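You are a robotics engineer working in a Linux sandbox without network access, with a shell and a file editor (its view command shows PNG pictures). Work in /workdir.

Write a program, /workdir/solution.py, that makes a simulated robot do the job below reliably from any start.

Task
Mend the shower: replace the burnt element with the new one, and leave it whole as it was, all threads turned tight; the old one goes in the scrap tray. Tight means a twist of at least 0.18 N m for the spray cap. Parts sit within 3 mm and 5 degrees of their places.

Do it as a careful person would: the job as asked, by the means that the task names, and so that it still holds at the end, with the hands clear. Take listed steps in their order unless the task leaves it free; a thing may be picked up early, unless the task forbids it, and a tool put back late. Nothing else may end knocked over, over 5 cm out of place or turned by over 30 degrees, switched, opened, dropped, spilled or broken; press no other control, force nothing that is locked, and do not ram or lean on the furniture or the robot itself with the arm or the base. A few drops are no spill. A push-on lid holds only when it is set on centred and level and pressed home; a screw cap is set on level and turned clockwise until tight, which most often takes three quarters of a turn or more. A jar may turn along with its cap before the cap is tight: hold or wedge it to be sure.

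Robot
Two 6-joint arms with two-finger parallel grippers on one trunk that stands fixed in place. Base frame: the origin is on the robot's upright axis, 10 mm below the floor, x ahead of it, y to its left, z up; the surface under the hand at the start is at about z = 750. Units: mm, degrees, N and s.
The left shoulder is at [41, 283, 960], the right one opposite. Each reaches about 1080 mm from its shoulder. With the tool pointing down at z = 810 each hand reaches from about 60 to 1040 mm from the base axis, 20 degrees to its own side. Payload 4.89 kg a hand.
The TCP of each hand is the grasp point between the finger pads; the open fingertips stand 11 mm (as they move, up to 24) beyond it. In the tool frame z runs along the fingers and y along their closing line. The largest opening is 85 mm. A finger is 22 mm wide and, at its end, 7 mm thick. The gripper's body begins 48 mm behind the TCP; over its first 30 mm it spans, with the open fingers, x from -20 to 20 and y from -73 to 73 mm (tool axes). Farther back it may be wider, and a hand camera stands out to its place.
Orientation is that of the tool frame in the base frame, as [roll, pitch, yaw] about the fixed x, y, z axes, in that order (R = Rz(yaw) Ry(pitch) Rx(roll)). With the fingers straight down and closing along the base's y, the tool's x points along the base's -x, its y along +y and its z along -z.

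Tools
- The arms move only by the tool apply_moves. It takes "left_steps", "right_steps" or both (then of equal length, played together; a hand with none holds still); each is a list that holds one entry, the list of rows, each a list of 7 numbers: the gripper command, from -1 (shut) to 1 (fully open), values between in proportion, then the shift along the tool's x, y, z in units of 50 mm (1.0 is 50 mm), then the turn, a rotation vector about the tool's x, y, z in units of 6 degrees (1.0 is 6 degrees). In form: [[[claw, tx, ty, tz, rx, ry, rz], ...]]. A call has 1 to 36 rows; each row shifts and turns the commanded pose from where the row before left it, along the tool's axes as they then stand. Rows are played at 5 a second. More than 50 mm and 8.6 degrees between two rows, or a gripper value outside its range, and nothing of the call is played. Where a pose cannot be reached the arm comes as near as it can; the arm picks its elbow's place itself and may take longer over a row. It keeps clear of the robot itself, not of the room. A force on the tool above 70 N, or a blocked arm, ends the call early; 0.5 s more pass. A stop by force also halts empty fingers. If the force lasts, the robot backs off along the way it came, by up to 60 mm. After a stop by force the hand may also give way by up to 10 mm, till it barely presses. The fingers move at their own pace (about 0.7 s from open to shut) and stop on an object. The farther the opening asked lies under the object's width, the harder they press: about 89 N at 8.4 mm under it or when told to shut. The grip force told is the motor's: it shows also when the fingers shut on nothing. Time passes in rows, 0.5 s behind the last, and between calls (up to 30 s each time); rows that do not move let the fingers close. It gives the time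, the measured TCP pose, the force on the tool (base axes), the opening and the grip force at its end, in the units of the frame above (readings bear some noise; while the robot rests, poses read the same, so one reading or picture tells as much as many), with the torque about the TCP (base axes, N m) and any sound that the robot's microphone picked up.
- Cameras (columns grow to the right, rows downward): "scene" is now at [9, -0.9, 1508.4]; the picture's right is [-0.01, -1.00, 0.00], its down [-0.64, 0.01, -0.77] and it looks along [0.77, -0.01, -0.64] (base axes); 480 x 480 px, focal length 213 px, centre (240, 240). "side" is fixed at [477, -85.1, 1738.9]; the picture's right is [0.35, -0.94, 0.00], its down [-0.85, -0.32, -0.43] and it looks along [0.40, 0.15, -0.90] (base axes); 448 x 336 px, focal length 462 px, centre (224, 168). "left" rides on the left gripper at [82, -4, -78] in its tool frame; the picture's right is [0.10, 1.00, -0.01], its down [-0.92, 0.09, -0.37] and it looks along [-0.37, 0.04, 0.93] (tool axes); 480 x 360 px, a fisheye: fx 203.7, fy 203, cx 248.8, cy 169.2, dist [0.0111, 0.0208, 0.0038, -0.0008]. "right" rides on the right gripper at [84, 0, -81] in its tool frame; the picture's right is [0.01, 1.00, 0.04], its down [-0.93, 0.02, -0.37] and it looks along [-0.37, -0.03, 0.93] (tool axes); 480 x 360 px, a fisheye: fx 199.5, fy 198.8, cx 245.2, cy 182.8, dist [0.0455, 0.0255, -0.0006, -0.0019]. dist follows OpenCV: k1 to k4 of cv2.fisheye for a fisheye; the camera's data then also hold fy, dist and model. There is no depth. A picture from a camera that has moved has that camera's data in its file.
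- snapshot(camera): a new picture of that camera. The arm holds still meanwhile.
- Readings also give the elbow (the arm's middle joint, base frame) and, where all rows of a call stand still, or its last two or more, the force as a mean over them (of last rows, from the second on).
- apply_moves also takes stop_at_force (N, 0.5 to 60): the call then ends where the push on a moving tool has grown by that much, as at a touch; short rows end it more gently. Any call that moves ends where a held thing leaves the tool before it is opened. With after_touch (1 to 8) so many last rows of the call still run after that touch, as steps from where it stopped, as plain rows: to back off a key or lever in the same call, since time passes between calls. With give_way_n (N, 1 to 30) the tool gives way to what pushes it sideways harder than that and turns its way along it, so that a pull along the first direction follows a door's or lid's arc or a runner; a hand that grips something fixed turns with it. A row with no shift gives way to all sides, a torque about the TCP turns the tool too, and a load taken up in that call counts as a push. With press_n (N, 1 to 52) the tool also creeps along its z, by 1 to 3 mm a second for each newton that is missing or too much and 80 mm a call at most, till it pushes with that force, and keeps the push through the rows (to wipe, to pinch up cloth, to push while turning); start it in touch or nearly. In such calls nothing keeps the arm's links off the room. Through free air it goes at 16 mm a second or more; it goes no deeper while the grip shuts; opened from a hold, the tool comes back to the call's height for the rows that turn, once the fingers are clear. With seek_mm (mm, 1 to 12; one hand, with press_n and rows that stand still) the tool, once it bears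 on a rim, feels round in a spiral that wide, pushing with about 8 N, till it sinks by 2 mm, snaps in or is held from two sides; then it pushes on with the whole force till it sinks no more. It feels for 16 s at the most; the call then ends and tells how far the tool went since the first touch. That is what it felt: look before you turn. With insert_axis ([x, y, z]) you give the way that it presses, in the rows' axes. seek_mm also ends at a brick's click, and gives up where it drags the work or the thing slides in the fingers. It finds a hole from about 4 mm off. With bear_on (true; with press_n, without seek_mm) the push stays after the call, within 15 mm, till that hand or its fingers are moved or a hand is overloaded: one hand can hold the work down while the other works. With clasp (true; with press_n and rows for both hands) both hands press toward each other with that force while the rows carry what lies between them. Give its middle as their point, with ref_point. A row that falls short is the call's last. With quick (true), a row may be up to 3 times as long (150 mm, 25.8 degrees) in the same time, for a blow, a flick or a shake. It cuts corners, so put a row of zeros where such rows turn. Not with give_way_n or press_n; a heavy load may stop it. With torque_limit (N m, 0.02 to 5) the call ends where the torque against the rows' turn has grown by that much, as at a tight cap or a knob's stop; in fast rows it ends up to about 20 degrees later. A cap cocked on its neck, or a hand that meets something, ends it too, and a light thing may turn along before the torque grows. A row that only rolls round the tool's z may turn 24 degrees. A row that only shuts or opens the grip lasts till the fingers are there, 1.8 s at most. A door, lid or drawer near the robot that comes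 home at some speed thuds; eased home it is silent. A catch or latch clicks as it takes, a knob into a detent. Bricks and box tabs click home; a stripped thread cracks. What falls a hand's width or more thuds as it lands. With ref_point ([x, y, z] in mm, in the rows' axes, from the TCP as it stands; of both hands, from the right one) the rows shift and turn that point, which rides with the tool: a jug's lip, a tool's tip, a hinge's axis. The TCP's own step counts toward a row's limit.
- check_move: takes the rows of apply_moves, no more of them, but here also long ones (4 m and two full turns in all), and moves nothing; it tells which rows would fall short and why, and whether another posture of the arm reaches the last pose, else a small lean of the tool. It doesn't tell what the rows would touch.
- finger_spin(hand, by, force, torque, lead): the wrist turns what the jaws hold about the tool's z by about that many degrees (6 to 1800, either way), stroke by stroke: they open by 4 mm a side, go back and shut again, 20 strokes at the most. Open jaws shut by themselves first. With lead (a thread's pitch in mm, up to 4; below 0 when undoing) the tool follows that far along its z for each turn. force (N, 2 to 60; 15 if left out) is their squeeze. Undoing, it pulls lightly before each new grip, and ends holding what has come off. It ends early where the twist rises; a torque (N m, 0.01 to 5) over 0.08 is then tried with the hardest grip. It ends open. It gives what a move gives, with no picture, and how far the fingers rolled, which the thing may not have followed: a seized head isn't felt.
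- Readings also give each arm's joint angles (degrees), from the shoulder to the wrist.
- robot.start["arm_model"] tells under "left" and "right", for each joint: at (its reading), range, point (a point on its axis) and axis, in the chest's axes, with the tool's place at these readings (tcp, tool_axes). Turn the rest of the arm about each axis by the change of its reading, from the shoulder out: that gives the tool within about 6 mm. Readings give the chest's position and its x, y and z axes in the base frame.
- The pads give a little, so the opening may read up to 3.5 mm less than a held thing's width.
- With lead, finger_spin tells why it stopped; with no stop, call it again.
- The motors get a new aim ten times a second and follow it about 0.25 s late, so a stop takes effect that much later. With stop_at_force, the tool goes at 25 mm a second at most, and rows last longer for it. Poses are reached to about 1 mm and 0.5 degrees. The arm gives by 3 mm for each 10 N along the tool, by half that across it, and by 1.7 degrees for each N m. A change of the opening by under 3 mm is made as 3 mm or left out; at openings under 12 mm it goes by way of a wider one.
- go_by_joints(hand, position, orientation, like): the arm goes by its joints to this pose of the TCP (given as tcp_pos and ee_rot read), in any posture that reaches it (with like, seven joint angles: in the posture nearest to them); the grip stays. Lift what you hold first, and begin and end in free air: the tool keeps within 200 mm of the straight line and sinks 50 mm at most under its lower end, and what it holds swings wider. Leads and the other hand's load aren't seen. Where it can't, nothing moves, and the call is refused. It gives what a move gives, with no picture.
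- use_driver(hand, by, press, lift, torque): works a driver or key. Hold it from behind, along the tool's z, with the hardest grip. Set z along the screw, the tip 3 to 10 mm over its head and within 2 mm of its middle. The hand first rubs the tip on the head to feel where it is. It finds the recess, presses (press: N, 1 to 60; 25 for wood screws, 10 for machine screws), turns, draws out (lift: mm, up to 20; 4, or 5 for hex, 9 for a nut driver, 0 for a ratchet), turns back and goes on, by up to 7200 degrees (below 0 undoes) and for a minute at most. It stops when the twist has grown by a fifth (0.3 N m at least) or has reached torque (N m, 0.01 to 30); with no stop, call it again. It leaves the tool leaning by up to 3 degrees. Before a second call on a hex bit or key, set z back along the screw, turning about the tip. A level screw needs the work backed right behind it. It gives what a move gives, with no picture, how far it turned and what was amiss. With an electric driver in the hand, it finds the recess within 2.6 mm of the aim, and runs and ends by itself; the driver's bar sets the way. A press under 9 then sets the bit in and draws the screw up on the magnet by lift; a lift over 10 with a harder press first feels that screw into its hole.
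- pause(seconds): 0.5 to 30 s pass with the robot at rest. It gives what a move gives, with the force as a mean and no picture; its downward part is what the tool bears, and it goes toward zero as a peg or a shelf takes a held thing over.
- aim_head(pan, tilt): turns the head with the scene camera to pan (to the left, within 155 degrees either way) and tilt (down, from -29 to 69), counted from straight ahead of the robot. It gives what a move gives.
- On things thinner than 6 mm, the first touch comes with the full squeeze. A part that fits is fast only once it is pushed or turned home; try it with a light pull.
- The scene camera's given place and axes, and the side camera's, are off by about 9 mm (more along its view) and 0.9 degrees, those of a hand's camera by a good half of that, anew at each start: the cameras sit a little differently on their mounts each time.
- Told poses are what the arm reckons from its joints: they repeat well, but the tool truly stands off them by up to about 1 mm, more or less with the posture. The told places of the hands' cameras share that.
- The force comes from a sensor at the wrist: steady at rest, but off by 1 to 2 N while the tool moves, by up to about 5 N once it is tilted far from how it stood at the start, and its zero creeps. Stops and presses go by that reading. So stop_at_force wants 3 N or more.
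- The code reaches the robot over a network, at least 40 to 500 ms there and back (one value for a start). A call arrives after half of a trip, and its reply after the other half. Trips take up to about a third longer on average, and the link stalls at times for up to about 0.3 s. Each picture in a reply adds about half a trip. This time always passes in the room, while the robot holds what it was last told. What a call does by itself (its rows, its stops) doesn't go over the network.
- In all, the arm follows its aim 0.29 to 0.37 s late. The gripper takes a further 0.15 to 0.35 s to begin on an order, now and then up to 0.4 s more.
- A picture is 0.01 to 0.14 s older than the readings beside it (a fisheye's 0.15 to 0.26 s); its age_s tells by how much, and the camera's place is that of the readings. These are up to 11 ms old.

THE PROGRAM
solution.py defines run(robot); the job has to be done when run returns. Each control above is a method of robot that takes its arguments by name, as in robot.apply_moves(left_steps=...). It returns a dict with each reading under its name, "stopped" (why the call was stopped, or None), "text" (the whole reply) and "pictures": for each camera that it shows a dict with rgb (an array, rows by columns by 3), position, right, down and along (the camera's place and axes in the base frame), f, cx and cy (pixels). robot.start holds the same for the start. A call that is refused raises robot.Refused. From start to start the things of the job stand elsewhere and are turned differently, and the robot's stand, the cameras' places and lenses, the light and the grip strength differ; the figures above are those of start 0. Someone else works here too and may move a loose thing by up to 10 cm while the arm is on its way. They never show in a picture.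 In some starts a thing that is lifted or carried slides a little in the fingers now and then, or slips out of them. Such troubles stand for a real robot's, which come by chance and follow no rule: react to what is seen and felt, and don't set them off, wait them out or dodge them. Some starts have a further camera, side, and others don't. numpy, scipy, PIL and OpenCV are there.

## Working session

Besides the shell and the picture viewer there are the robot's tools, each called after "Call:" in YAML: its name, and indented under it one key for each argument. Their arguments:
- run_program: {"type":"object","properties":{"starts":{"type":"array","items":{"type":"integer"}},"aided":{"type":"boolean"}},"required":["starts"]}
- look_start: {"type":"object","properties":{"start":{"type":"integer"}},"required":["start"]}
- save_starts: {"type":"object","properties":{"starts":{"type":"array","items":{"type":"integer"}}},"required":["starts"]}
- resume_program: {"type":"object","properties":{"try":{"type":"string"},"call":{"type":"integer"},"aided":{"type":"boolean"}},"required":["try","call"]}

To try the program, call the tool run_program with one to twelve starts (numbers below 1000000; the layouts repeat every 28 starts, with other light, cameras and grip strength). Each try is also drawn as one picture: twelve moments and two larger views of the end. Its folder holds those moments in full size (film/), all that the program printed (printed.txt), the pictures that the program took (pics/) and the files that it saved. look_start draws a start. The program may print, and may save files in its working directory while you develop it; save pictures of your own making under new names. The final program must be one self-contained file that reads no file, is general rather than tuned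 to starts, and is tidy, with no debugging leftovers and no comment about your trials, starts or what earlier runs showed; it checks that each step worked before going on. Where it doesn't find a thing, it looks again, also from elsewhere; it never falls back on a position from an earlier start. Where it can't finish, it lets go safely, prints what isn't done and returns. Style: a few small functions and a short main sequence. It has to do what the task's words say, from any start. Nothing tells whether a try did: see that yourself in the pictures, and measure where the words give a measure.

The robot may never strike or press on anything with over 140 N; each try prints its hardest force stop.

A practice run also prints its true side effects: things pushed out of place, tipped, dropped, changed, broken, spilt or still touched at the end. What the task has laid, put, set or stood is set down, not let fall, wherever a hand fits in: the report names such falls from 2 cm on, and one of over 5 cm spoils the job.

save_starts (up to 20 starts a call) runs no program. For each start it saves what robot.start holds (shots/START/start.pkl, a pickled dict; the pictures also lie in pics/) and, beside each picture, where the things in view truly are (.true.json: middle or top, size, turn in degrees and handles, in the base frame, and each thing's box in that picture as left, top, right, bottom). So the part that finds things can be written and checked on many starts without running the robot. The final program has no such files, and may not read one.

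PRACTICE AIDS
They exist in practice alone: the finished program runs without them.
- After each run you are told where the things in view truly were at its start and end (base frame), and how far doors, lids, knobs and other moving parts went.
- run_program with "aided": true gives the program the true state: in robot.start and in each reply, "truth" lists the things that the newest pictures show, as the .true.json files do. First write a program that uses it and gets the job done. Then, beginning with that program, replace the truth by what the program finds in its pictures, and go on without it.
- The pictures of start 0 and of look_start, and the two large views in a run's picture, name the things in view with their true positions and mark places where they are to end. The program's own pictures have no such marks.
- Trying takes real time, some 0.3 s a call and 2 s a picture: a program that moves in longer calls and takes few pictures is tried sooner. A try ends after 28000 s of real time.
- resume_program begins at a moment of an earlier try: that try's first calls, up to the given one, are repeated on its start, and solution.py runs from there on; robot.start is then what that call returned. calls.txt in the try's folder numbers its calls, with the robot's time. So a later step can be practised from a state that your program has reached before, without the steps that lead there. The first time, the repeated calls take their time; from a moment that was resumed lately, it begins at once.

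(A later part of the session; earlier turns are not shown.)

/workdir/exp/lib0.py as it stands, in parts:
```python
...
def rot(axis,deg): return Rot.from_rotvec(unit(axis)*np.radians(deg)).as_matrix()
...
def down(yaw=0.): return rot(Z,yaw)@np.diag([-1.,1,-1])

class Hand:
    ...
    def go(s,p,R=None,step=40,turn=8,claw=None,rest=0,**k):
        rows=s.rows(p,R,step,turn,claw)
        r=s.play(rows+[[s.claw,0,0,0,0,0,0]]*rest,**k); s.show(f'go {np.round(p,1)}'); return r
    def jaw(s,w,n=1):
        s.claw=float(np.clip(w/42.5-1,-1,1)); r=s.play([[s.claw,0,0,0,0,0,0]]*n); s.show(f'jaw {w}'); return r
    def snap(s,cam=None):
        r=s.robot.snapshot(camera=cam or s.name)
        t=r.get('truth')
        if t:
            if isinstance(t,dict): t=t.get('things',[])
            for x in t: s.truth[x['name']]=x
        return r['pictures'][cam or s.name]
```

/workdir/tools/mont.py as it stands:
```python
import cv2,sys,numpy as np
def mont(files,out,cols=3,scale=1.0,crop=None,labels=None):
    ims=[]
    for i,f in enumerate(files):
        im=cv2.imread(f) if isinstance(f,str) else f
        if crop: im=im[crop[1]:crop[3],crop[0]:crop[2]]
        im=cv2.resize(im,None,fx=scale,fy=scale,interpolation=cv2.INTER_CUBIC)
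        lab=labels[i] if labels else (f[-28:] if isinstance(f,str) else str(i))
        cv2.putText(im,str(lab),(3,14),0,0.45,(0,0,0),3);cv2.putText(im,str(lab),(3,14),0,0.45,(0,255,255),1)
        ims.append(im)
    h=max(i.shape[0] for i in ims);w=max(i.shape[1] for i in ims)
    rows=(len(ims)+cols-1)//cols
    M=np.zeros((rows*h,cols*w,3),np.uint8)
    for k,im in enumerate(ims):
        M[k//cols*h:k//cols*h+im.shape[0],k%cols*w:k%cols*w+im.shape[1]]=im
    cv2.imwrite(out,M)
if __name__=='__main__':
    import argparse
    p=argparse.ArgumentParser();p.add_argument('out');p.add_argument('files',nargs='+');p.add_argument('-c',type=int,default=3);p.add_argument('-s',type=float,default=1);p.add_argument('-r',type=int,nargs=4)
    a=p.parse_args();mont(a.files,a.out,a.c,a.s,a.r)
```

View /workdir/runs/003_start3/film.png

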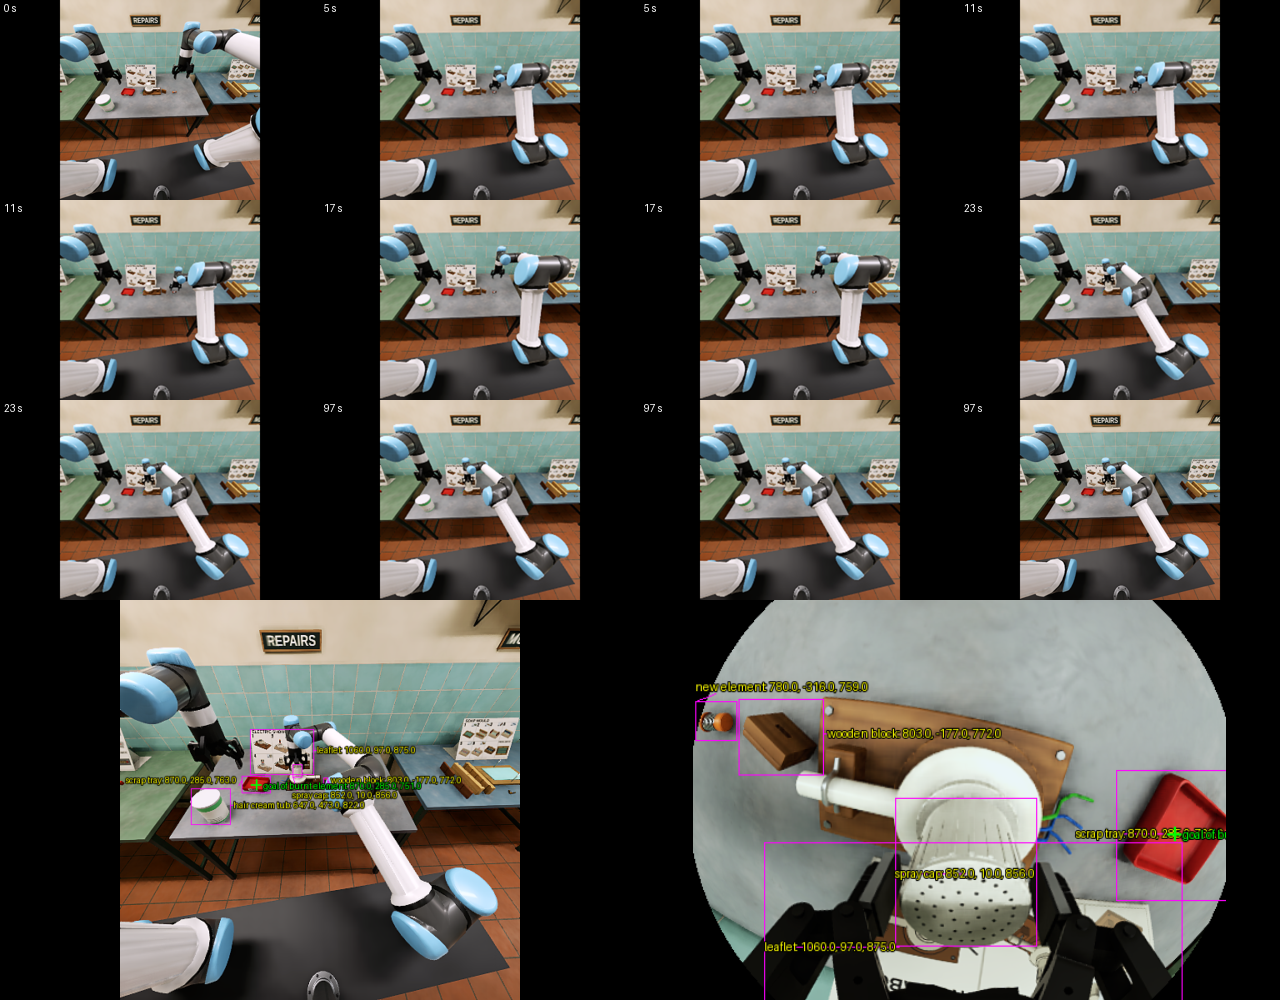

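View /workdir/v/a.png

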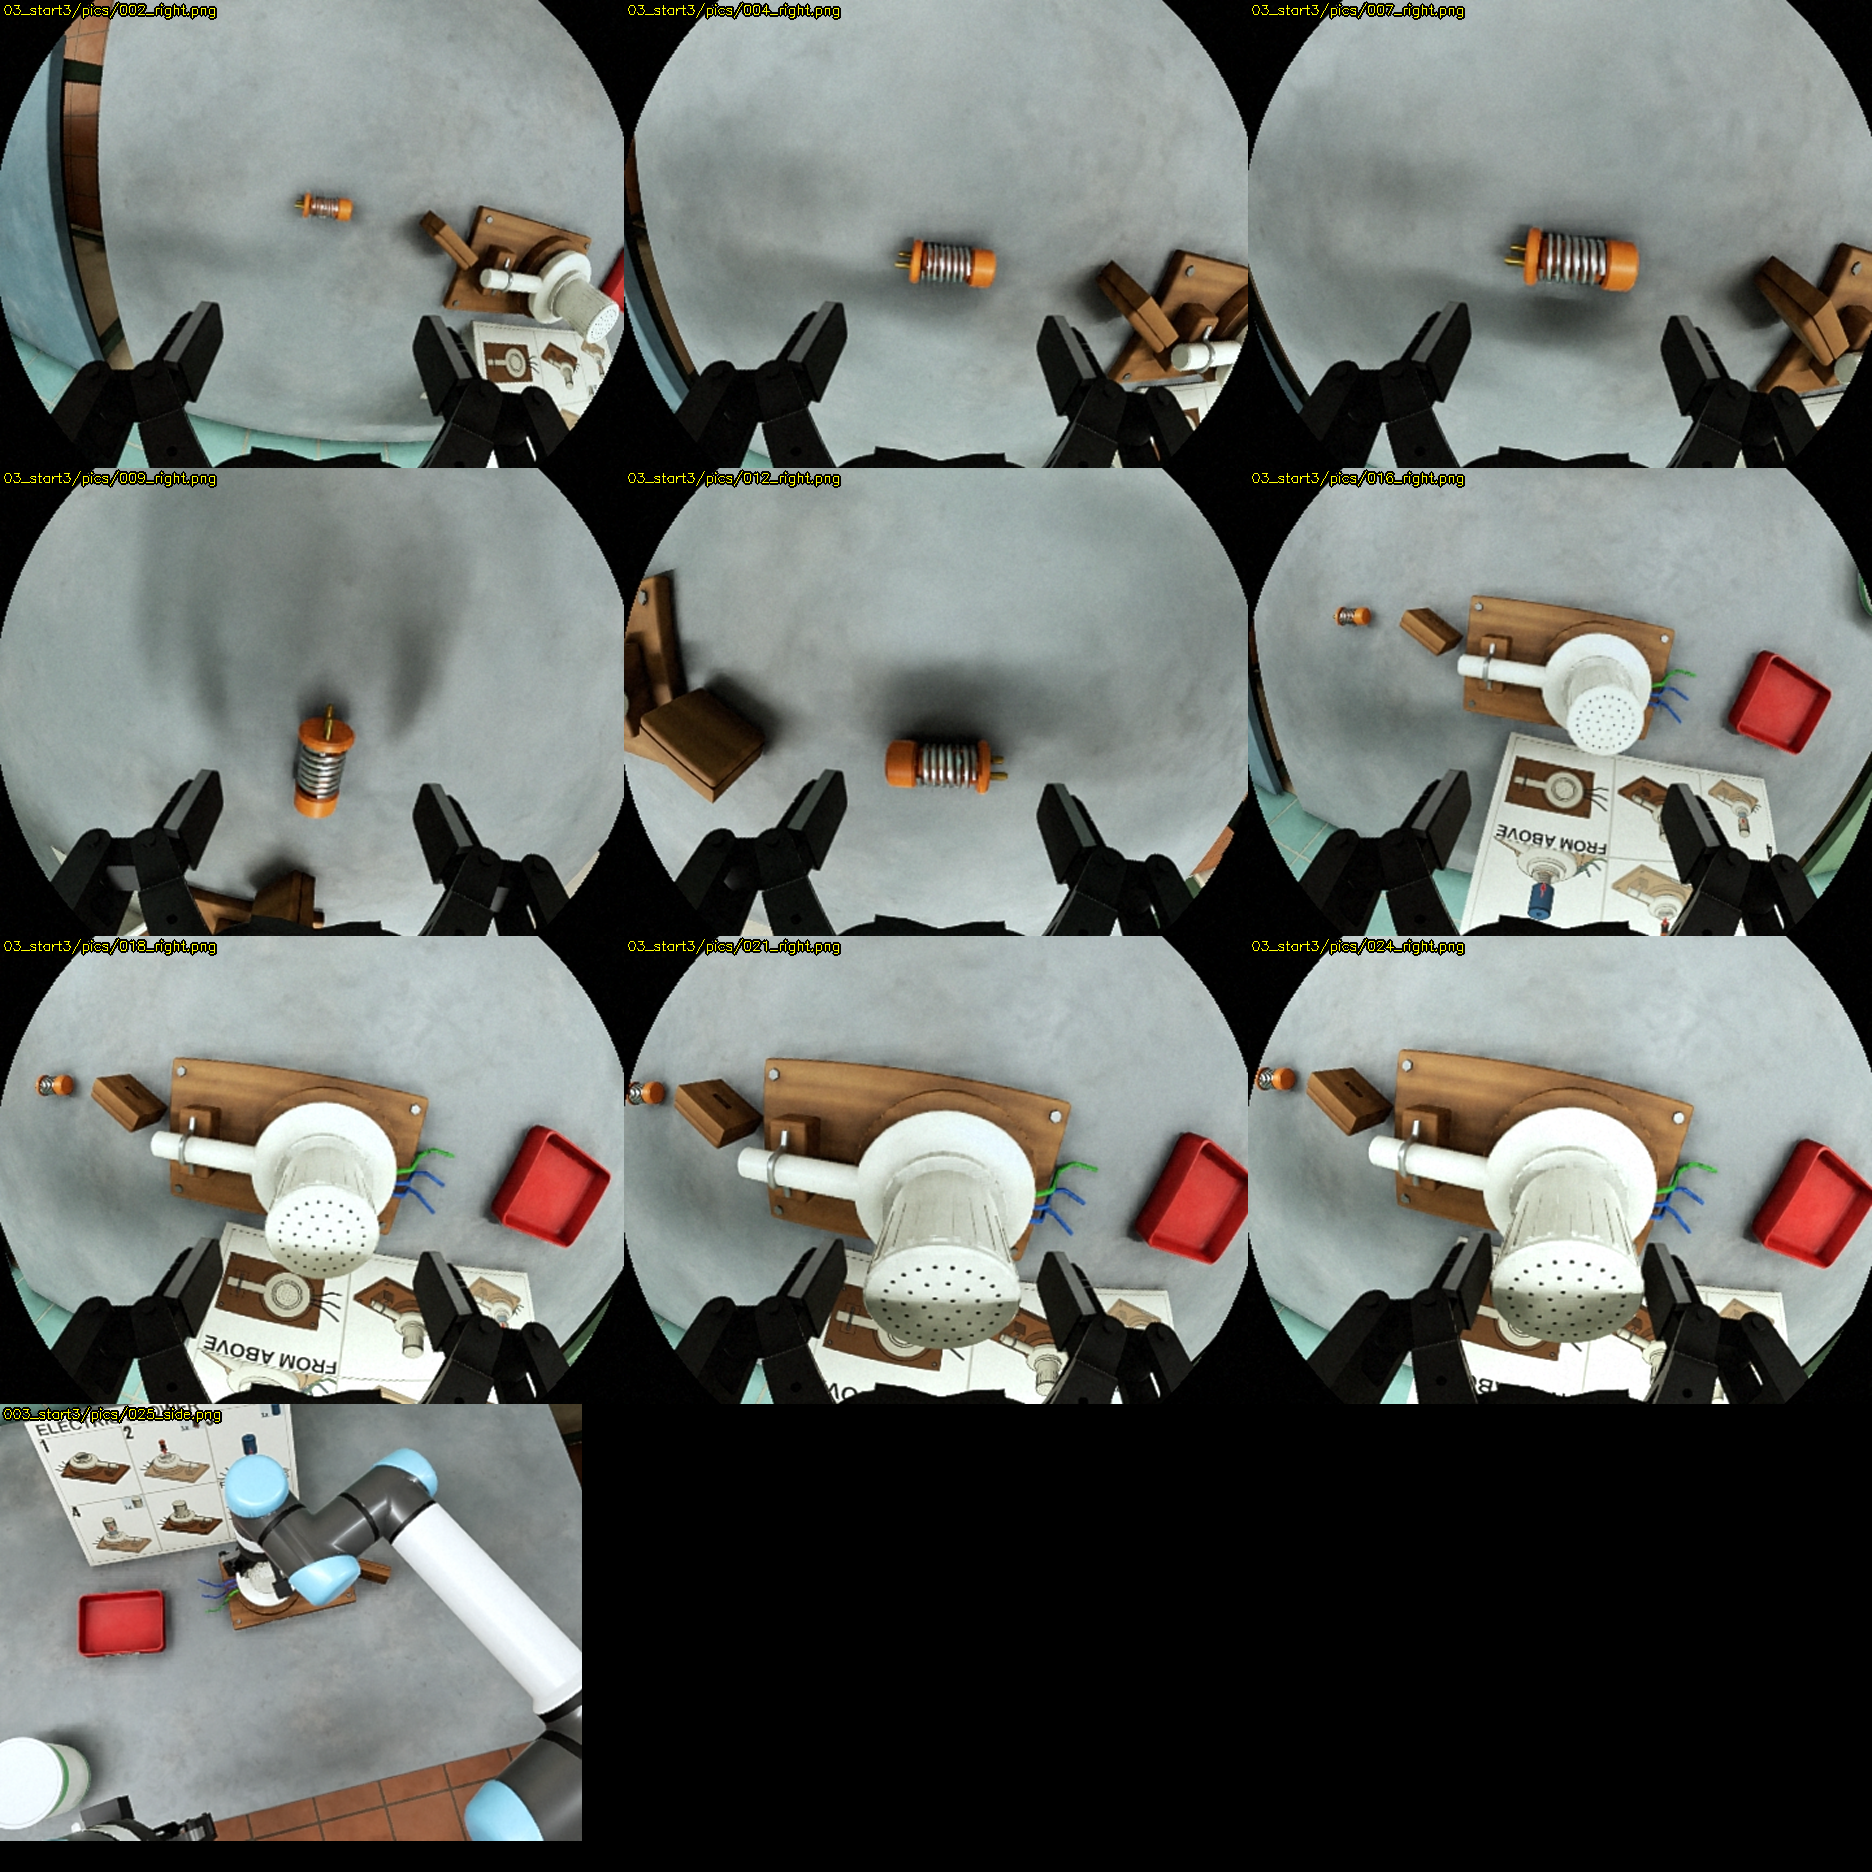

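```bash
cd /workdir; cat > exp/e2.py <<'E'
def run(robot):
    R=Hand(robot,'right'); L=Hand(robot,'left')
    R.jaw(85)
    R.go(R.p+[0,0,45],down(),step=15)
    R.go([800,-200,1000],down())
    L.go([800,150,1000],down())
    L.go([852,10,925],down(),step=25); L.snap()
    L.go([852,10,868],down(),step=15); 
    L.go([852,10,868],down(),step=15); 
    L.jaw(52); L.jaw(52,3); L.snap(); print(L.truth['spray cap'])
    L.go(L.p+[0,0,3],step=1,rest=3); L.snap(); print(L.truth['spray cap'])
    for i in range(6):
        L.go(L.p,rot(Z,15)@L.R,rest=3)
        if L.F[2]>-2: break
    L.snap(); print(L.truth['spray cap'])
    for i in range(7):
        r=L.go(L.p+[0,0,10],step=5,rest=3,stop_at_force=10)
        if r['stopped']: break
        if i%2: L.snap()
    L.snap(); R.snap(); print(L.truth)
E
cat exp/lib0.py exp/e2.py > solution.py
```

```text
(no output)
```

Call:
resume_program:
  try: "003_start3"
  call: 18
  aided: true

```text
start 3: the program ran to its end; ended at 128 s after 27 calls; force stops 0; side effects: es cap is still touched; picture: runs/004_start3/film.png
truly, at the start (base frame, mm): new element middle [780.0, -316.0, 759.0], turned 86.0 degrees; spray cap middle [852.0, 10.0, 851.0], turned -96.0 degrees; scrap top [870.0, 285.0, 751.0], turned -106.0 degrees; hair cream tub middle [647.0, 473.0, 822.0], turned 177.0 degrees
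truly, at the end (base frame, mm): heating cup middle [852.0, 10.0, 847.0], turned -96.0 degrees; new element middle [780.0, -316.0, 759.0], turned 86.0 degrees; spray cap middle [852.0, 11.0, 929.0], turned -89.0 degrees; scrap top [870.0, 285.0, 751.0], turned -106.0 degrees; wooden block middle [803.0, -177.0, 772.0], turned -127.0 degrees; leaflet middle [1060.0, 97.0, 875.0], turned -100.0 degrees; scrap tray middle [870.0, 285.0, 763.0], turned -106.0 degrees
.8] t=121.3 p=[852.2  10.2 900.9] rot=[-179.7, -0.4, -165.3] F=[0.1 0.1 0. ] T=[-0.01  0.02 -0.01] w=54.4 g=17.4 q=[18.6, 66.8, 0.0, 20.9, 87.5, 89.5, 33.3] stop=None pics=[] ["left joints allow a turn about the tool's z of: [200.0, -140.0]"]
go [852.2  10.2 910.9] t=123.0 p=[852.1  10.3 910.5] rot=[-179.7, -0.4, -165.3] F=[-0.4  0.3 -0.5] T=[-0.03 -0.05 -0.01] w=54.4 g=17.2 q=[18.6, 67.0, 0.0, 19.1, 85.9, 89.5, 33.3] stop=None pics=[] ["left joints allow a turn about the tool's z of: [200.0, -140.0]"]
go [852.1  10.3 920.5] t=124.7 p=[852.3  10.1 921.1] rot=[-179.7, -0.4, -165.3] F=[-0.2  0.1 -0.1] T=[ 0.   -0.04 -0.01] w=54.4 g=17.4 q=[18.6, 67.4, 0.0, 16.7, 83.9, 89.5, 33.3] stop=None pics=[] ["left joints allow a turn about the tool's z of: [200.0, -140.0]"]
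go [852.3  10.1 931.1] t=126.3 p=[852.3  10.1 930.8] rot=[-179.7, -0.4, -165.3] F=[ 0.2 -0.1  0. ] T=[ 0.02  0.03 -0.01] w=54.4 g=16.9 q=[18.6, 68.0, 0.0, 14.0, 81.9, 89.5, 33.3] stop=None pics=[] ["left joints allow a turn about the tool's z of: [200.0, -140.0]"]
go [852.3  10.1 940.8] t=128.1 p=[852.5  10.8 940.1] rot=[-179.7, -0.4, -165.3] F=[ 0.1  0.2 -0.1] T=[-0.01  0.02 -0.01] w=54.4 g=17.6 q=[18.5, 69.0, 0.0, 10.7, 79.5, 89.5, 33.2] stop=None pics=[] ["left joints allow a turn about the tool's z of: [200.0, -140.0]"]
{'new element': {'name': 'new element', 'centre': [780.0, -316.0, 759.0], 'size': [26.0, 26.0, 57.0], 'yaw': 86.0, 'tilt': 92, 'foot_top_z': [745.0, 773.0]}, 'spray cap': {'name': 'spray cap', 'centre': [852.0, 11.0, 929.0], 'size': [55.0, 55.0, 63.0], 'yaw': -89.0, 'tilt': 0, 'foot_top_z': [897.0, 960.0]}, 'scrap': {'name': 'scrap', 'top': [870.0, 285.0, 751.0], 'size': [145.0, 106.0], 'yaw': -106.0}, 'wooden block': {'name': 'wooden block', 'centre': [803.0, -177.0, 772.0], 'size': [60.0, 50.0, 20.0], 'yaw': -127.0, 'tilt': 90, 'foot_top_z': [747.0, 797.0]}, 'leaflet': {'name': 'leaflet', 'centre': [1060.0, 97.0, 875.0], 'size': [406.0, 186.0, 257.0], 'yaw': -100.0, 'tilt': 0, 'foot_top_z': [747.0, 1003.0]}, 'scrap tray': {'name': 'scrap tray', 'centre': [870.0, 285.0, 763.0], 'size': [151.0, 112.0, 32.0], 'yaw': -106.0, 'tilt': 0, 'foot_top_z': [747.0, 779.0]}, 'hair cream tub': {'name': 'hair cream tub', 'centre': [647.0, 473.0, 822.0], 'size': [134.0, 134.0, 151.0], 'yaw': 177.0, 'tilt': 0, 'foot_top_z': [747.0, 898.0]}, 'heating cup': {'name': 'heating cup', 'centre': [852.0, 10.0, 847.0], 'size': [38.0, 38.0, 55.0], 'yaw': -96.0, 'tilt': 0, 'foot_top_z': [819.0, 875.0]}}
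```

```bash
cd /workdir; cat runs/004_start3/printed.txt | sed 's/pics=.*//' | cut -c1-260; cat runs/004_start3/calls.txt | tail -3; ls runs/004_start3/pics/*.png; python3 tools/mont.py v/a.png $(ls runs/004_start3/pics/*.png | tail -9) -c 3 -s 1.1
```

```text
jaw 85 t=98.5 p=[852.2  10.4 875.9] rot=[179.7, 0.5, -177.8] F=[ 0.5  0.3 -0.1] T=[-0.04  0.06  0.  ] w=84.8 g=0.1 q=[19.9, 69.1, 0.0, 20.2, 89.8, 89.9, 17.7] stop=None 
go [852.2  10.4 920.9] t=99.8 p=[852.1  10.3 921.4] rot=[-179.9, 0.1, -179.8] F=[ 0.4 -0.6 -0.6] T=[0.1  0.07 0.03] w=84.8 g=0.1 q=[20.0, 74.4, 0.0, 2.4, 76.9, 90.1, 19.8] stop=None 
go [ 800 -200 1000] t=101.9 p=[ 799.7 -200.1  999.1] rot=[179.8, 0.0, 179.8] F=[ 0.6  1.2 -0.2] T=[-0.17  0.09  0.02] w=84.8 g=0.0 q=[6.5, 39.5, 0.0, 57.4, 96.9, 89.9, 6.7] stop=None 
go [ 800  150 1000] t=104.3 p=[ 799.6  149.9 1000.1] rot=[-180.0, -0.2, -180.0] F=[ 0.  -0.1  0.9] T=[0.01 0.   0.  ] w=85.1 g=0.2 q=[10.2, 42.3, 0.0, 52.3, 94.5, 89.9, 10.3] stop=None 
go [852  10 925] t=106.4 p=[852.5  10.2 925.5] rot=[179.9, 0.3, -179.9] F=[0.2 0.2 0.4] T=[-0.05  0.03  0.01] w=85.1 g=0.1 q=[18.7, 67.1, 0.0, 16.9, 84.1, 90.2, 18.8] stop=None 
go [852  10 868] t=107.9 p=[852.    9.8 867.5] rot=[180.0, 0.2, -179.9] F=[0.3 0.  1. ] T=[0.01 0.05 0.  ] w=85.1 g=0.1 q=[18.8, 66.4, 0.0, 26.6, 93.3, 90.1, 18.8] stop=None 
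go [852  10 868] t=108.8 p=[852.2   9.8 867.7] rot=[179.9, -0.3, -179.9] F=[ 0.2 -0.1  0.7] T=[ 0.03  0.03 -0.01] w=85.1 g=0.1 q=[18.7, 67.1, 0.0, 25.2, 92.0, 90.0, 18.8] stop=None 
jaw 52 t=111.2 p=[852.2  10.3 868. ] rot=[179.8, -0.3, 179.6] F=[0.5 0.1 0.9] T=[ 0.02  0.   -0.01] w=54.4 g=17.2 q=[18.7, 67.0, 0.0, 25.2, 91.9, 90.1, 18.3] stop=None 
jaw 52 t=112.5 p=[852.2  10.3 868. ] rot=[179.8, -0.3, 179.6] F=[0.6 0.  0.8] T=[0.04 0.03 0.  ] w=54.4 g=16.9 q=[18.7, 67.0, 0.0, 25.2, 91.9, 90.1, 18.3] stop=None 
{'name': 'spray cap', 'centre': [852.0, 10.0, 856.0], 'size': [55.0, 55.0, 63.0], 'yaw': -104.0, 'tilt': 0, 'foot_top_z': [825.0, 887.0]}
go [852.2  10.3 871. ] t=114.4 p=[852.2  10.2 871. ] rot=[179.9, -0.3, 179.6] F=[0.3 0.3 0.3] T=[-0.04  0.05  0.01] w=54.4 g=17.8 q=[18.7, 67.0, 0.0, 24.9, 91.6, 90.0, 18.3] stop=None 
{'name': 'spray cap', 'centre': [852.0, 10.0, 859.0], 'size': [55.0, 55.0, 63.0], 'yaw': -104.0, 'tilt': 0, 'foot_top_z': [828.0, 890.0]}
go [852.2  10.2 871. ] t=116.1 p=[852.2  10.3 870.6] rot=[-179.7, -0.4, -165.3] F=[ 0.3  0.  -0.3] T=[0.03 0.04 0.01] w=54.4 g=17.1 q=[18.6, 66.7, 0.0, 25.4, 92.0, 89.5, 33.3] stop=None 
{'name': 'spray cap', 'centre': [852.0, 10.0, 859.0], 'size': [55.0, 55.0, 63.0], 'yaw': -89.0, 'tilt': 1, 'foot_top_z': [827.0, 890.0]}
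go [852.2  10.3 880.6] t=117.9 p=[852.2  10.3 880.8] rot=[-179.7, -0.4, -165.3] F=[ 0.2  0.2 -0.5] T=[-0.01  0.02 -0.02] w=54.4 g=17.2 q=[18.6, 66.7, 0.0, 24.0, 90.5, 89.5, 33.3] stop=None 
go [852.2  10.3 890.8] t=119.5 p=[852.5  10.4 890.8] rot=[-179.7, -0.4, -165.3] F=[0.3 0.1 0.1] T=[ 0.    0.04 -0.02] w=54.4 g=17.3 q=[18.6, 66.7, 0.0, 22.6, 89.1, 89.5, 33.3] stop=None 
go [852.5  10.4 900.8] t=121.3 p=[852.2  10.2 900.9] rot=[-179.7, -0.4, -165.3] F=[0.1 0.1 0. ] T=[-0.01  0.02 -0.01] w=54.4 g=17.4 q=[18.6, 66.8, 0.0, 20.9, 87.5, 89.5, 33.3] stop=None 
go [852.2  10.2 910.9] t=123.0 p=[852.1  10.3 910.5] rot=[-179.7, -0.4, -165.3] F=[-0.4  0.3 -0.5] T=[-0.03 -0.05 -0.01] w=54.4 g=17.2 q=[18.6, 67.0, 0.0, 19.1, 85.9, 89.5, 33.3] stop=None 
go [852.1  10.3 920.5] t=124.7 p=[852.3  10.1 921.1] rot=[-179.7, -0.4, -165.3] F=[-0.2  0.1 -0.1] T=[ 0.   -0.04 -0.01] w=54.4 g=17.4 q=[18.6, 67.4, 0.0, 16.7, 83.9, 89.5, 33.3] stop=None 
go [852.3  10.1 931.1] t=126.3 p=[852.3  10.1 930.8] rot=[-179.7, -0.4, -165.3] F=[ 0.2 -0.1  0. ] T=[ 0.02  0.03 -0.01] w=54.4 g=16.9 q=[18.6, 68.0, 0.0, 14.0, 81.9, 89.5, 33.3] stop=None 
go [852.3  10.1 940.8] t=128.1 p=[852.5  10.8 940.1] rot=[-179.7, -0.4, -165.3] F=[ 0.1  0.2 -0.1] T=[-0.01  0.02 -0.01] w=54.4 g=17.6 q=[18.5, 69.0, 0.0, 10.7, 79.5, 89.5, 33.2] stop=None 
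{'new element': {'name': 'new element', 'centre': [780.0, -316.0, 759.0], 'size': [26.0, 26.0, 57.0], 'yaw': 86.0, 'tilt': 92, 'foot_top_z': [745.0, 773.0]}, 'spray cap': {'name': 'spray cap', 'centre': [852.0, 11.0, 929.0], 'size': [55.0, 55.0, 63.0], 'yaw': 
43 128.1 s apply_moves
44 128.1 s snapshot
45 128.2 s snapshot
runs/004_start3/pics/031_left.png
runs/004_start3/pics/037_left.png
runs/004_start3/pics/039_left.png
runs/004_start3/pics/041_left.png
runs/004_start3/pics/045_left.png
runs/004_start3/pics/048_left.png
runs/004_start3/pics/052_left.png
runs/004_start3/pics/054_left.png
runs/004_start3/pics/055_right.png
```

View /workdir/v/a.png

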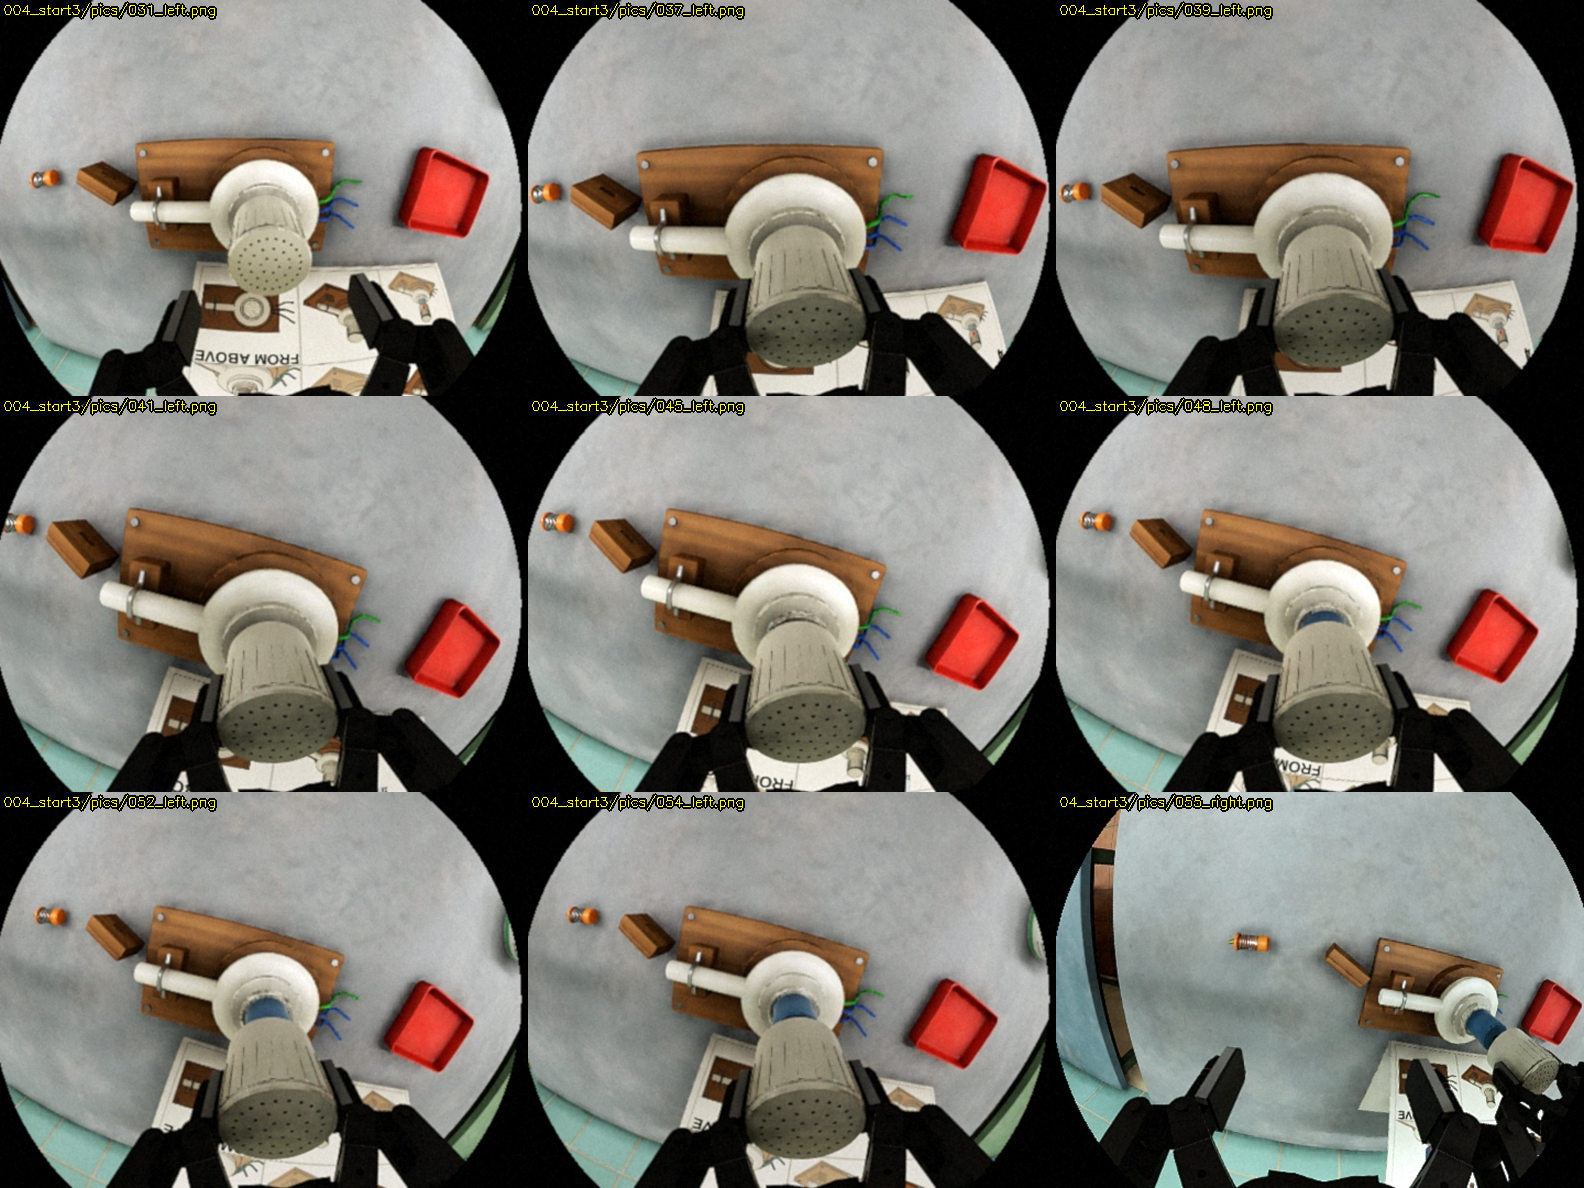

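```bash
cd /workdir; cat > exp/e3.py <<'E'
def run(robot):
    R=Hand(robot,'right'); L=Hand(robot,'left'); L.claw=52/42.5-1
    L.go([700,200,940],down())
    L.go([700,200,800],down(),step=30)
    L.go([700,200,780],down(),step=2,stop_at_force=4)
    L.jaw(85); L.go([700,200,930],down()); L.snap()
    L.go([852,10,925],down(),step=25); L.snap()
    L.go([852,10,860],down(),step=15,rest=2); L.snap()
    L.jaw(34); L.snap()
    for i in range(8):
        r=L.go(L.p+[0,0,2],step=1,rest=3,stop_at_force=30)
        if r['stopped']: break
    L.snap(); print(L.truth['heating cup'])
    if abs(L.F[2])>5: return
    L.go([852,10,935],down(),step=10); L.snap();R.snap()
    print(L.truth)
    L.go([700,80,935],down())
    L.go([700,80,800],down(),step=30)
    L.go([700,80,770],down(),step=2,stop_at_force=4)
    L.jaw(85); L.go([700,80,930],down()); L.snap()
    L.go([852,10,925],down(),step=25); L.snap()
    L.go([852,10,880],down(),step=25); L.snap()
    L.go([852,10,860],down(),step=25); L.snap()
    L.go([852,10,860],down(60),step=25); L.snap()
    L.go([852,10,860],down(-60),step=25); L.snap()
    L.go([852,10,860],down(0),step=25)
    print(L.truth)
E
cat exp/lib0.py exp/e3.py > solution.py
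```

```text
(no output)
```

Call:
resume_program:
  try: "004_start3"
  call: 43
  aided: true

```text
start 3: the program ran to its end; ended at 181 s after 41 calls; force stops 0; side effects: none; picture: runs/005_start3/film.png
truly, at the start (base frame, mm): new element middle [780.0, -316.0, 759.0], turned 86.0 degrees; spray cap middle [852.0, 10.0, 851.0], turned -96.0 degrees; scrap top [870.0, 285.0, 751.0], turned -106.0 degrees; hair cream tub middle [647.0, 473.0, 822.0], turned 177.0 degrees
truly, at the end (base frame, mm): heating cup middle [701.0, 79.0, 774.0], turned -97.0 degrees; new element middle [780.0, -316.0, 759.0], turned 86.0 degrees; spray cap middle [700.0, 200.0, 778.0], turned -104.0 degrees; burnt element middle [852.0, 10.0, 839.0], turned -96.0 degrees; scrap top [870.0, 285.0, 751.0], turned -106.0 degrees; wooden block middle [803.0, -177.0, 772.0], turned -127.0 degrees; leaflet middle [1060.0, 97.0, 875.0], turned -100.0 degrees; scrap tray middle [870.0, 285.0, 763.0], turned -106.0 degrees
, 66.4, 0.0, 24.8, 91.4, 89.9, 18.5] stop=None pics=[] ["left joints allow a turn about the tool's z of: [190.0, -150.0]"]
go [852  10 860] t=172.3 p=[852.1   9.6 860.1] rot=[-179.9, 0.0, -179.7] F=[0.  0.4 0.5] T=[-0.04  0.    0.  ] w=84.8 g=0.1 q=[18.7, 66.8, 0.0, 26.9, 93.7, 89.9, 19.0] stop=None pics=[] ["left joints allow a turn about the tool's z of: [190.0, -150.0]"]
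go [852  10 860] t=174.7 p=[852.1   9.7 859.6] rot=[179.9, 0.0, -119.9] F=[-0.2  0.6  0.2] T=[-0.07 -0.02  0.  ] w=84.8 g=0.0 q=[18.7, 67.0, 0.0, 26.6, 93.5, 90.0, 78.8] stop=None pics=[] ["left joints allow a turn about the tool's z of: [250.0, -90.0]"]
go [852  10 860] t=178.6 p=[852.2   9.6 860.5] rot=[179.7, 0.2, 119.7] F=[-0.1  0.4  0. ] T=[-0.07  0.    0.  ] w=84.8 g=0.1 q=[18.8, 66.5, 0.0, 27.5, 94.3, 90.1, -41.5] stop=None pics=[] ["left joints allow a turn about the tool's z of: [130.0, -210.0]"]
go [852  10 860] t=180.9 p=[852.2  10.3 859.7] rot=[179.8, -0.2, -180.0] F=[0.2 0.5 0. ] T=[-0.08  0.04 -0.01] w=84.8 g=0.0 q=[18.8, 67.1, 0.0, 26.3, 93.1, 90.1, 18.8] stop=None pics=[] ["left joints allow a turn about the tool's z of: [190.0, -150.0]"]
{'new element': {'name': 'new element', 'centre': [780.0, -316.0, 759.0], 'size': [26.0, 26.0, 57.0], 'yaw': 86.0, 'tilt': 92, 'foot_top_z': [745.0, 773.0]}, 'spray cap': {'name': 'spray cap', 'centre': [700.0, 200.0, 778.0], 'size': [55.0, 55.0, 63.0], 'yaw': -104.0, 'tilt': 0, 'foot_top_z': [747.0, 809.0]}, 'scrap': {'name': 'scrap', 'top': [870.0, 285.0, 751.0], 'size': [145.0, 106.0], 'yaw': -106.0}, 'wooden block': {'name': 'wooden block', 'centre': [803.0, -177.0, 772.0], 'size': [60.0, 50.0, 20.0], 'yaw': -127.0, 'tilt': 90, 'foot_top_z': [747.0, 797.0]}, 'leaflet': {'name': 'leaflet', 'centre': [1060.0, 97.0, 875.0], 'size': [406.0, 186.0, 257.0], 'yaw': -100.0, 'tilt': 0, 'foot_top_z': [747.0, 1003.0]}, 'scrap tray': {'name': 'scrap tray', 'centre': [870.0, 285.0, 763.0], 'size': [151.0, 112.0, 32.0], 'yaw': -106.0, 'tilt': 0, 'foot_top_z': [747.0, 779.0]}, 'hair cream tub': {'name': 'hair cream tub', 'centre': [647.0, 473.0, 822.0], 'size': [134.0, 134.0, 151.0], 'yaw': 177.0, 'tilt': 0, 'foot_top_z': [747.0, 898.0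]}, 'heating cup': {'name': 'heating cup', 'centre': [701.0, 79.0, 774.0], 'size': [38.0, 38.0, 55.0], 'yaw': -97.0, 'tilt': 0, 'foot_top_z': [747.0, 802.0]}, 'burnt element': {'name': 'burnt element', 'centre': [852.0, 10.0, 839.0], 'size': [26.0, 26.0, 57.0], 'yaw': -96.0, 'tilt': 0, 'foot_top_z': [810.0, 868.0]}}
```

```bash
cd /workdir; r=runs/005_start3; cat $r/printed.txt | sed 's/q=.*stop/stop/; s/pics=.*//' | cut -c1-200; cat $r/calls.txt | tail -1; python3 tools/mont.py v/a.png $(ls $r/pics/*.png | tail -13) -c 4 -s 1
```

```text
go [700 200 940] t=130.2 p=[699.4 199.3 941.1] rot=[179.9, 0.0, -179.8] F=[ 0.2 -0.2 -0.4] T=[0.05 0.04 0.  ] w=54.4 g=17.1 stop=None 
go [700 200 800] t=131.8 p=[699.9 199.8 799.8] rot=[179.7, -0.1, -179.9] F=[-0.2  0.1 -0.1] T=[-0.01 -0.02  0.01] w=54.4 g=17.2 stop=None 
go [700 200 780] t=133.9 p=[700.4 199.9 789.8] rot=[179.9, -0.2, -179.9] F=[0.6 0.1 1.6] T=[0.   0.08 0.  ] w=54.4 g=17.6 stopped in row 8 (left hand): the force on the tool changed by as much as was 
jaw 85 t=135.4 p=[700.3 199.9 789.9] rot=[179.9, 0.3, -179.9] F=[0.1 0.1 0.9] T=[0.   0.04 0.  ] w=85.1 g=0.2 stop=None 
go [700 200 930] t=136.9 p=[700.5 201.1 930.6] rot=[-179.6, 0.0, 179.6] F=[ 0.1 -0.2  0.1] T=[ 0.03  0.02 -0.02] w=85.1 g=0.1 stop=None 
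go [852  10 925] t=139.6 p=[852.4   9.8 923.7] rot=[179.6, -0.2, -179.9] F=[0.1 0.1 0.1] T=[-0.01  0.04 -0.01] w=85.1 g=0.1 stop=None 
go [852  10 860] t=141.7 p=[851.7  10.1 860. ] rot=[180.0, 0.0, -179.9] F=[ 0.3  0.4 -0.2] T=[-0.05  0.04  0.01] w=85.1 g=0.0 stop=None 
jaw 34 t=143.5 p=[851.7  10.1 860. ] rot=[180.0, 0.0, -179.9] F=[0.2 0.4 0.4] T=[-0.06  0.03  0.01] w=38.0 g=31.2 stop=None 
go [851.7  10.1 862. ] t=145.2 p=[851.6  10.2 862.1] rot=[180.0, 0.0, -179.9] F=[0.2 0.4 0. ] T=[-0.05  0.03  0.  ] w=38.0 g=31.0 stop=None 
go [851.6  10.2 864.1] t=146.9 p=[851.4  10.2 863.8] rot=[180.0, 0.0, -179.9] F=[0.  0.3 0. ] T=[-0.03  0.01 -0.01] w=38.0 g=31.3 stop=None 
go [851.4  10.2 865.8] t=148.5 p=[851.7  10.  865.7] rot=[180.0, 0.0, -179.9] F=[-0.1  0.  -0.1] T=[ 0.   -0.01 -0.01] w=38.0 g=31.3 stop=None 
go [851.7  10.  867.7] t=150.2 p=[851.8  10.1 868. ] rot=[180.0, 0.0, -179.9] F=[0.1 0.3 0. ] T=[-0.03  0.02 -0.02] w=38.0 g=30.8 stop=None 
go [851.8  10.1 870. ] t=151.8 p=[851.8   9.9 869.9] rot=[180.0, 0.0, -179.9] F=[ 0.2  0.1 -0.4] T=[ 0.    0.03 -0.01] w=38.0 g=31.5 stop=None 
go [851.8   9.9 871.9] t=153.5 p=[851.7  10.1 871.7] rot=[180.0, 0.0, -179.9] F=[ 0.4  0.1 -0.5] T=[-0.01  0.04 -0.02] w=38.0 g=30.9 stop=None 
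go [851.7  10.1 873.7] t=155.2 p=[851.7   9.9 873.7] rot=[180.0, 0.0, -179.9] F=[ 0.1  0.3 -0.5] T=[-0.04  0.01 -0.02] w=38.0 g=31.2 stop=None 
go [851.7   9.9 875.7] t=156.8 p=[851.4  10.  875.4] rot=[180.0, 0.0, -179.9] F=[ 0.  -0.3 -0.4] T=[ 0.04  0.01 -0.01] w=38.0 g=30.9 stop=None 
{'name': 'heating cup', 'centre': [851.0, 10.0, 863.0], 'size': [38.0, 38.0, 55.0], 'yaw': -97.0, 'tilt': 0, 'foot_top_z': [835.0, 891.0]}
go [852  10 935] t=158.8 p=[852.1  10.8 934.4] rot=[180.0, 0.0, -179.9] F=[ 0.4  0.6 -0.1] T=[-0.08  0.05  0.  ] w=38.0 g=30.9 stop=None 
{'new element': {'name': 'new element', 'centre': [780.0, -316.0, 759.0], 'size': [26.0, 26.0, 57.0], 'yaw': 86.0, 'tilt': 92, 'foot_top_z': [745.0, 773.0]}, 'spray cap': {'name': 'spray cap', 'centre
go [700  80 935] t=160.6 p=[700.1  80.9 934.4] rot=[-179.9, -0.1, 179.9] F=[0.3 0.1 0.1] T=[ 0.    0.04 -0.01] w=38.0 g=31.0 stop=None 
go [700  80 800] t=162.2 p=[700.7  79.2 800.5] rot=[-179.8, 0.2, -179.9] F=[-0.2  0.1 -0.1] T=[ 0.   -0.04  0.01] w=38.0 g=30.8 stop=None 
go [700  80 770] t=164.8 p=[700.7  79.5 787.4] rot=[-179.8, 0.2, -179.9] F=[0.3 0.1 0.9] T=[-0.02  0.03  0.01] w=38.0 g=30.9 stopped in row 10 (left hand): the force on the tool changed by as much as 
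jaw 85 t=166.6 p=[700.6  79.5 787.4] rot=[-179.8, 0.2, 179.9] F=[0.2 0.3 0.2] T=[-0.05  0.04  0.01] w=84.8 g=0.0 stop=None 
go [700  80 930] t=168.1 p=[700.6  79.9 929.9] rot=[179.7, 0.0, 179.9] F=[ 0.6  0.2 -0.1] T=[-0.02  0.09 -0.01] w=84.8 g=0.0 stop=None 
go [852  10 925] t=170.2 p=[851.1   9.6 924.9] rot=[-179.9, -0.3, 179.9] F=[0.3 0.  0.6] T=[ 0.    0.05 -0.01] w=84.8 g=0.0 stop=None 
go [852  10 880] t=171.4 p=[852.3  10.5 880. ] rot=[-179.9, 0.1, 179.9] F=[-0.1  0.2  0.6] T=[-0.03 -0.01  0.01] w=84.8 g=0.1 stop=None 
go [852  10 860] t=172.3 p=[852.1   9.6 860.1] rot=[-179.9, 0.0, -179.7] F=[0.  0.4 0.5] T=[-0.04  0.    0.  ] w=84.8 g=0.1 stop=None 
go [852  10 860] t=174.7 p=[852.1   9.7 859.6] rot=[179.9, 0.0, -119.9] F=[-0.2  0.6  0.2] T=[-0.07 -0.02  0.  ] w=84.8 g=0.0 stop=None 
go [852  10 860] t=178.6 p=[852.2   9.6 860.5] rot=[179.7, 0.2, 119.7] F=[-0.1  0.4  0. ] T=[-0.07  0.    0.  ] w=84.8 g=0.1 stop=None 
go [852  10 860] t=180.9 p=[852.2  10.3 859.7] rot=[179.8, -0.2, -180.0] F=[0.2 0.5 0. ] T=[-0.08  0.04 -0.01] w=84.8 g=0.0 stop=None 
{'new element': {'name': 'new element', 'centre': [780.0, -316.0, 759.0], 'size': [26.0, 26.0, 57.0], 'yaw': 86.0, 'tilt': 92, 'foot_top_z': [745.0, 773.0]}, 'spray cap': {'name': 'spray cap', 'centre
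84 180.9 s apply_moves
```

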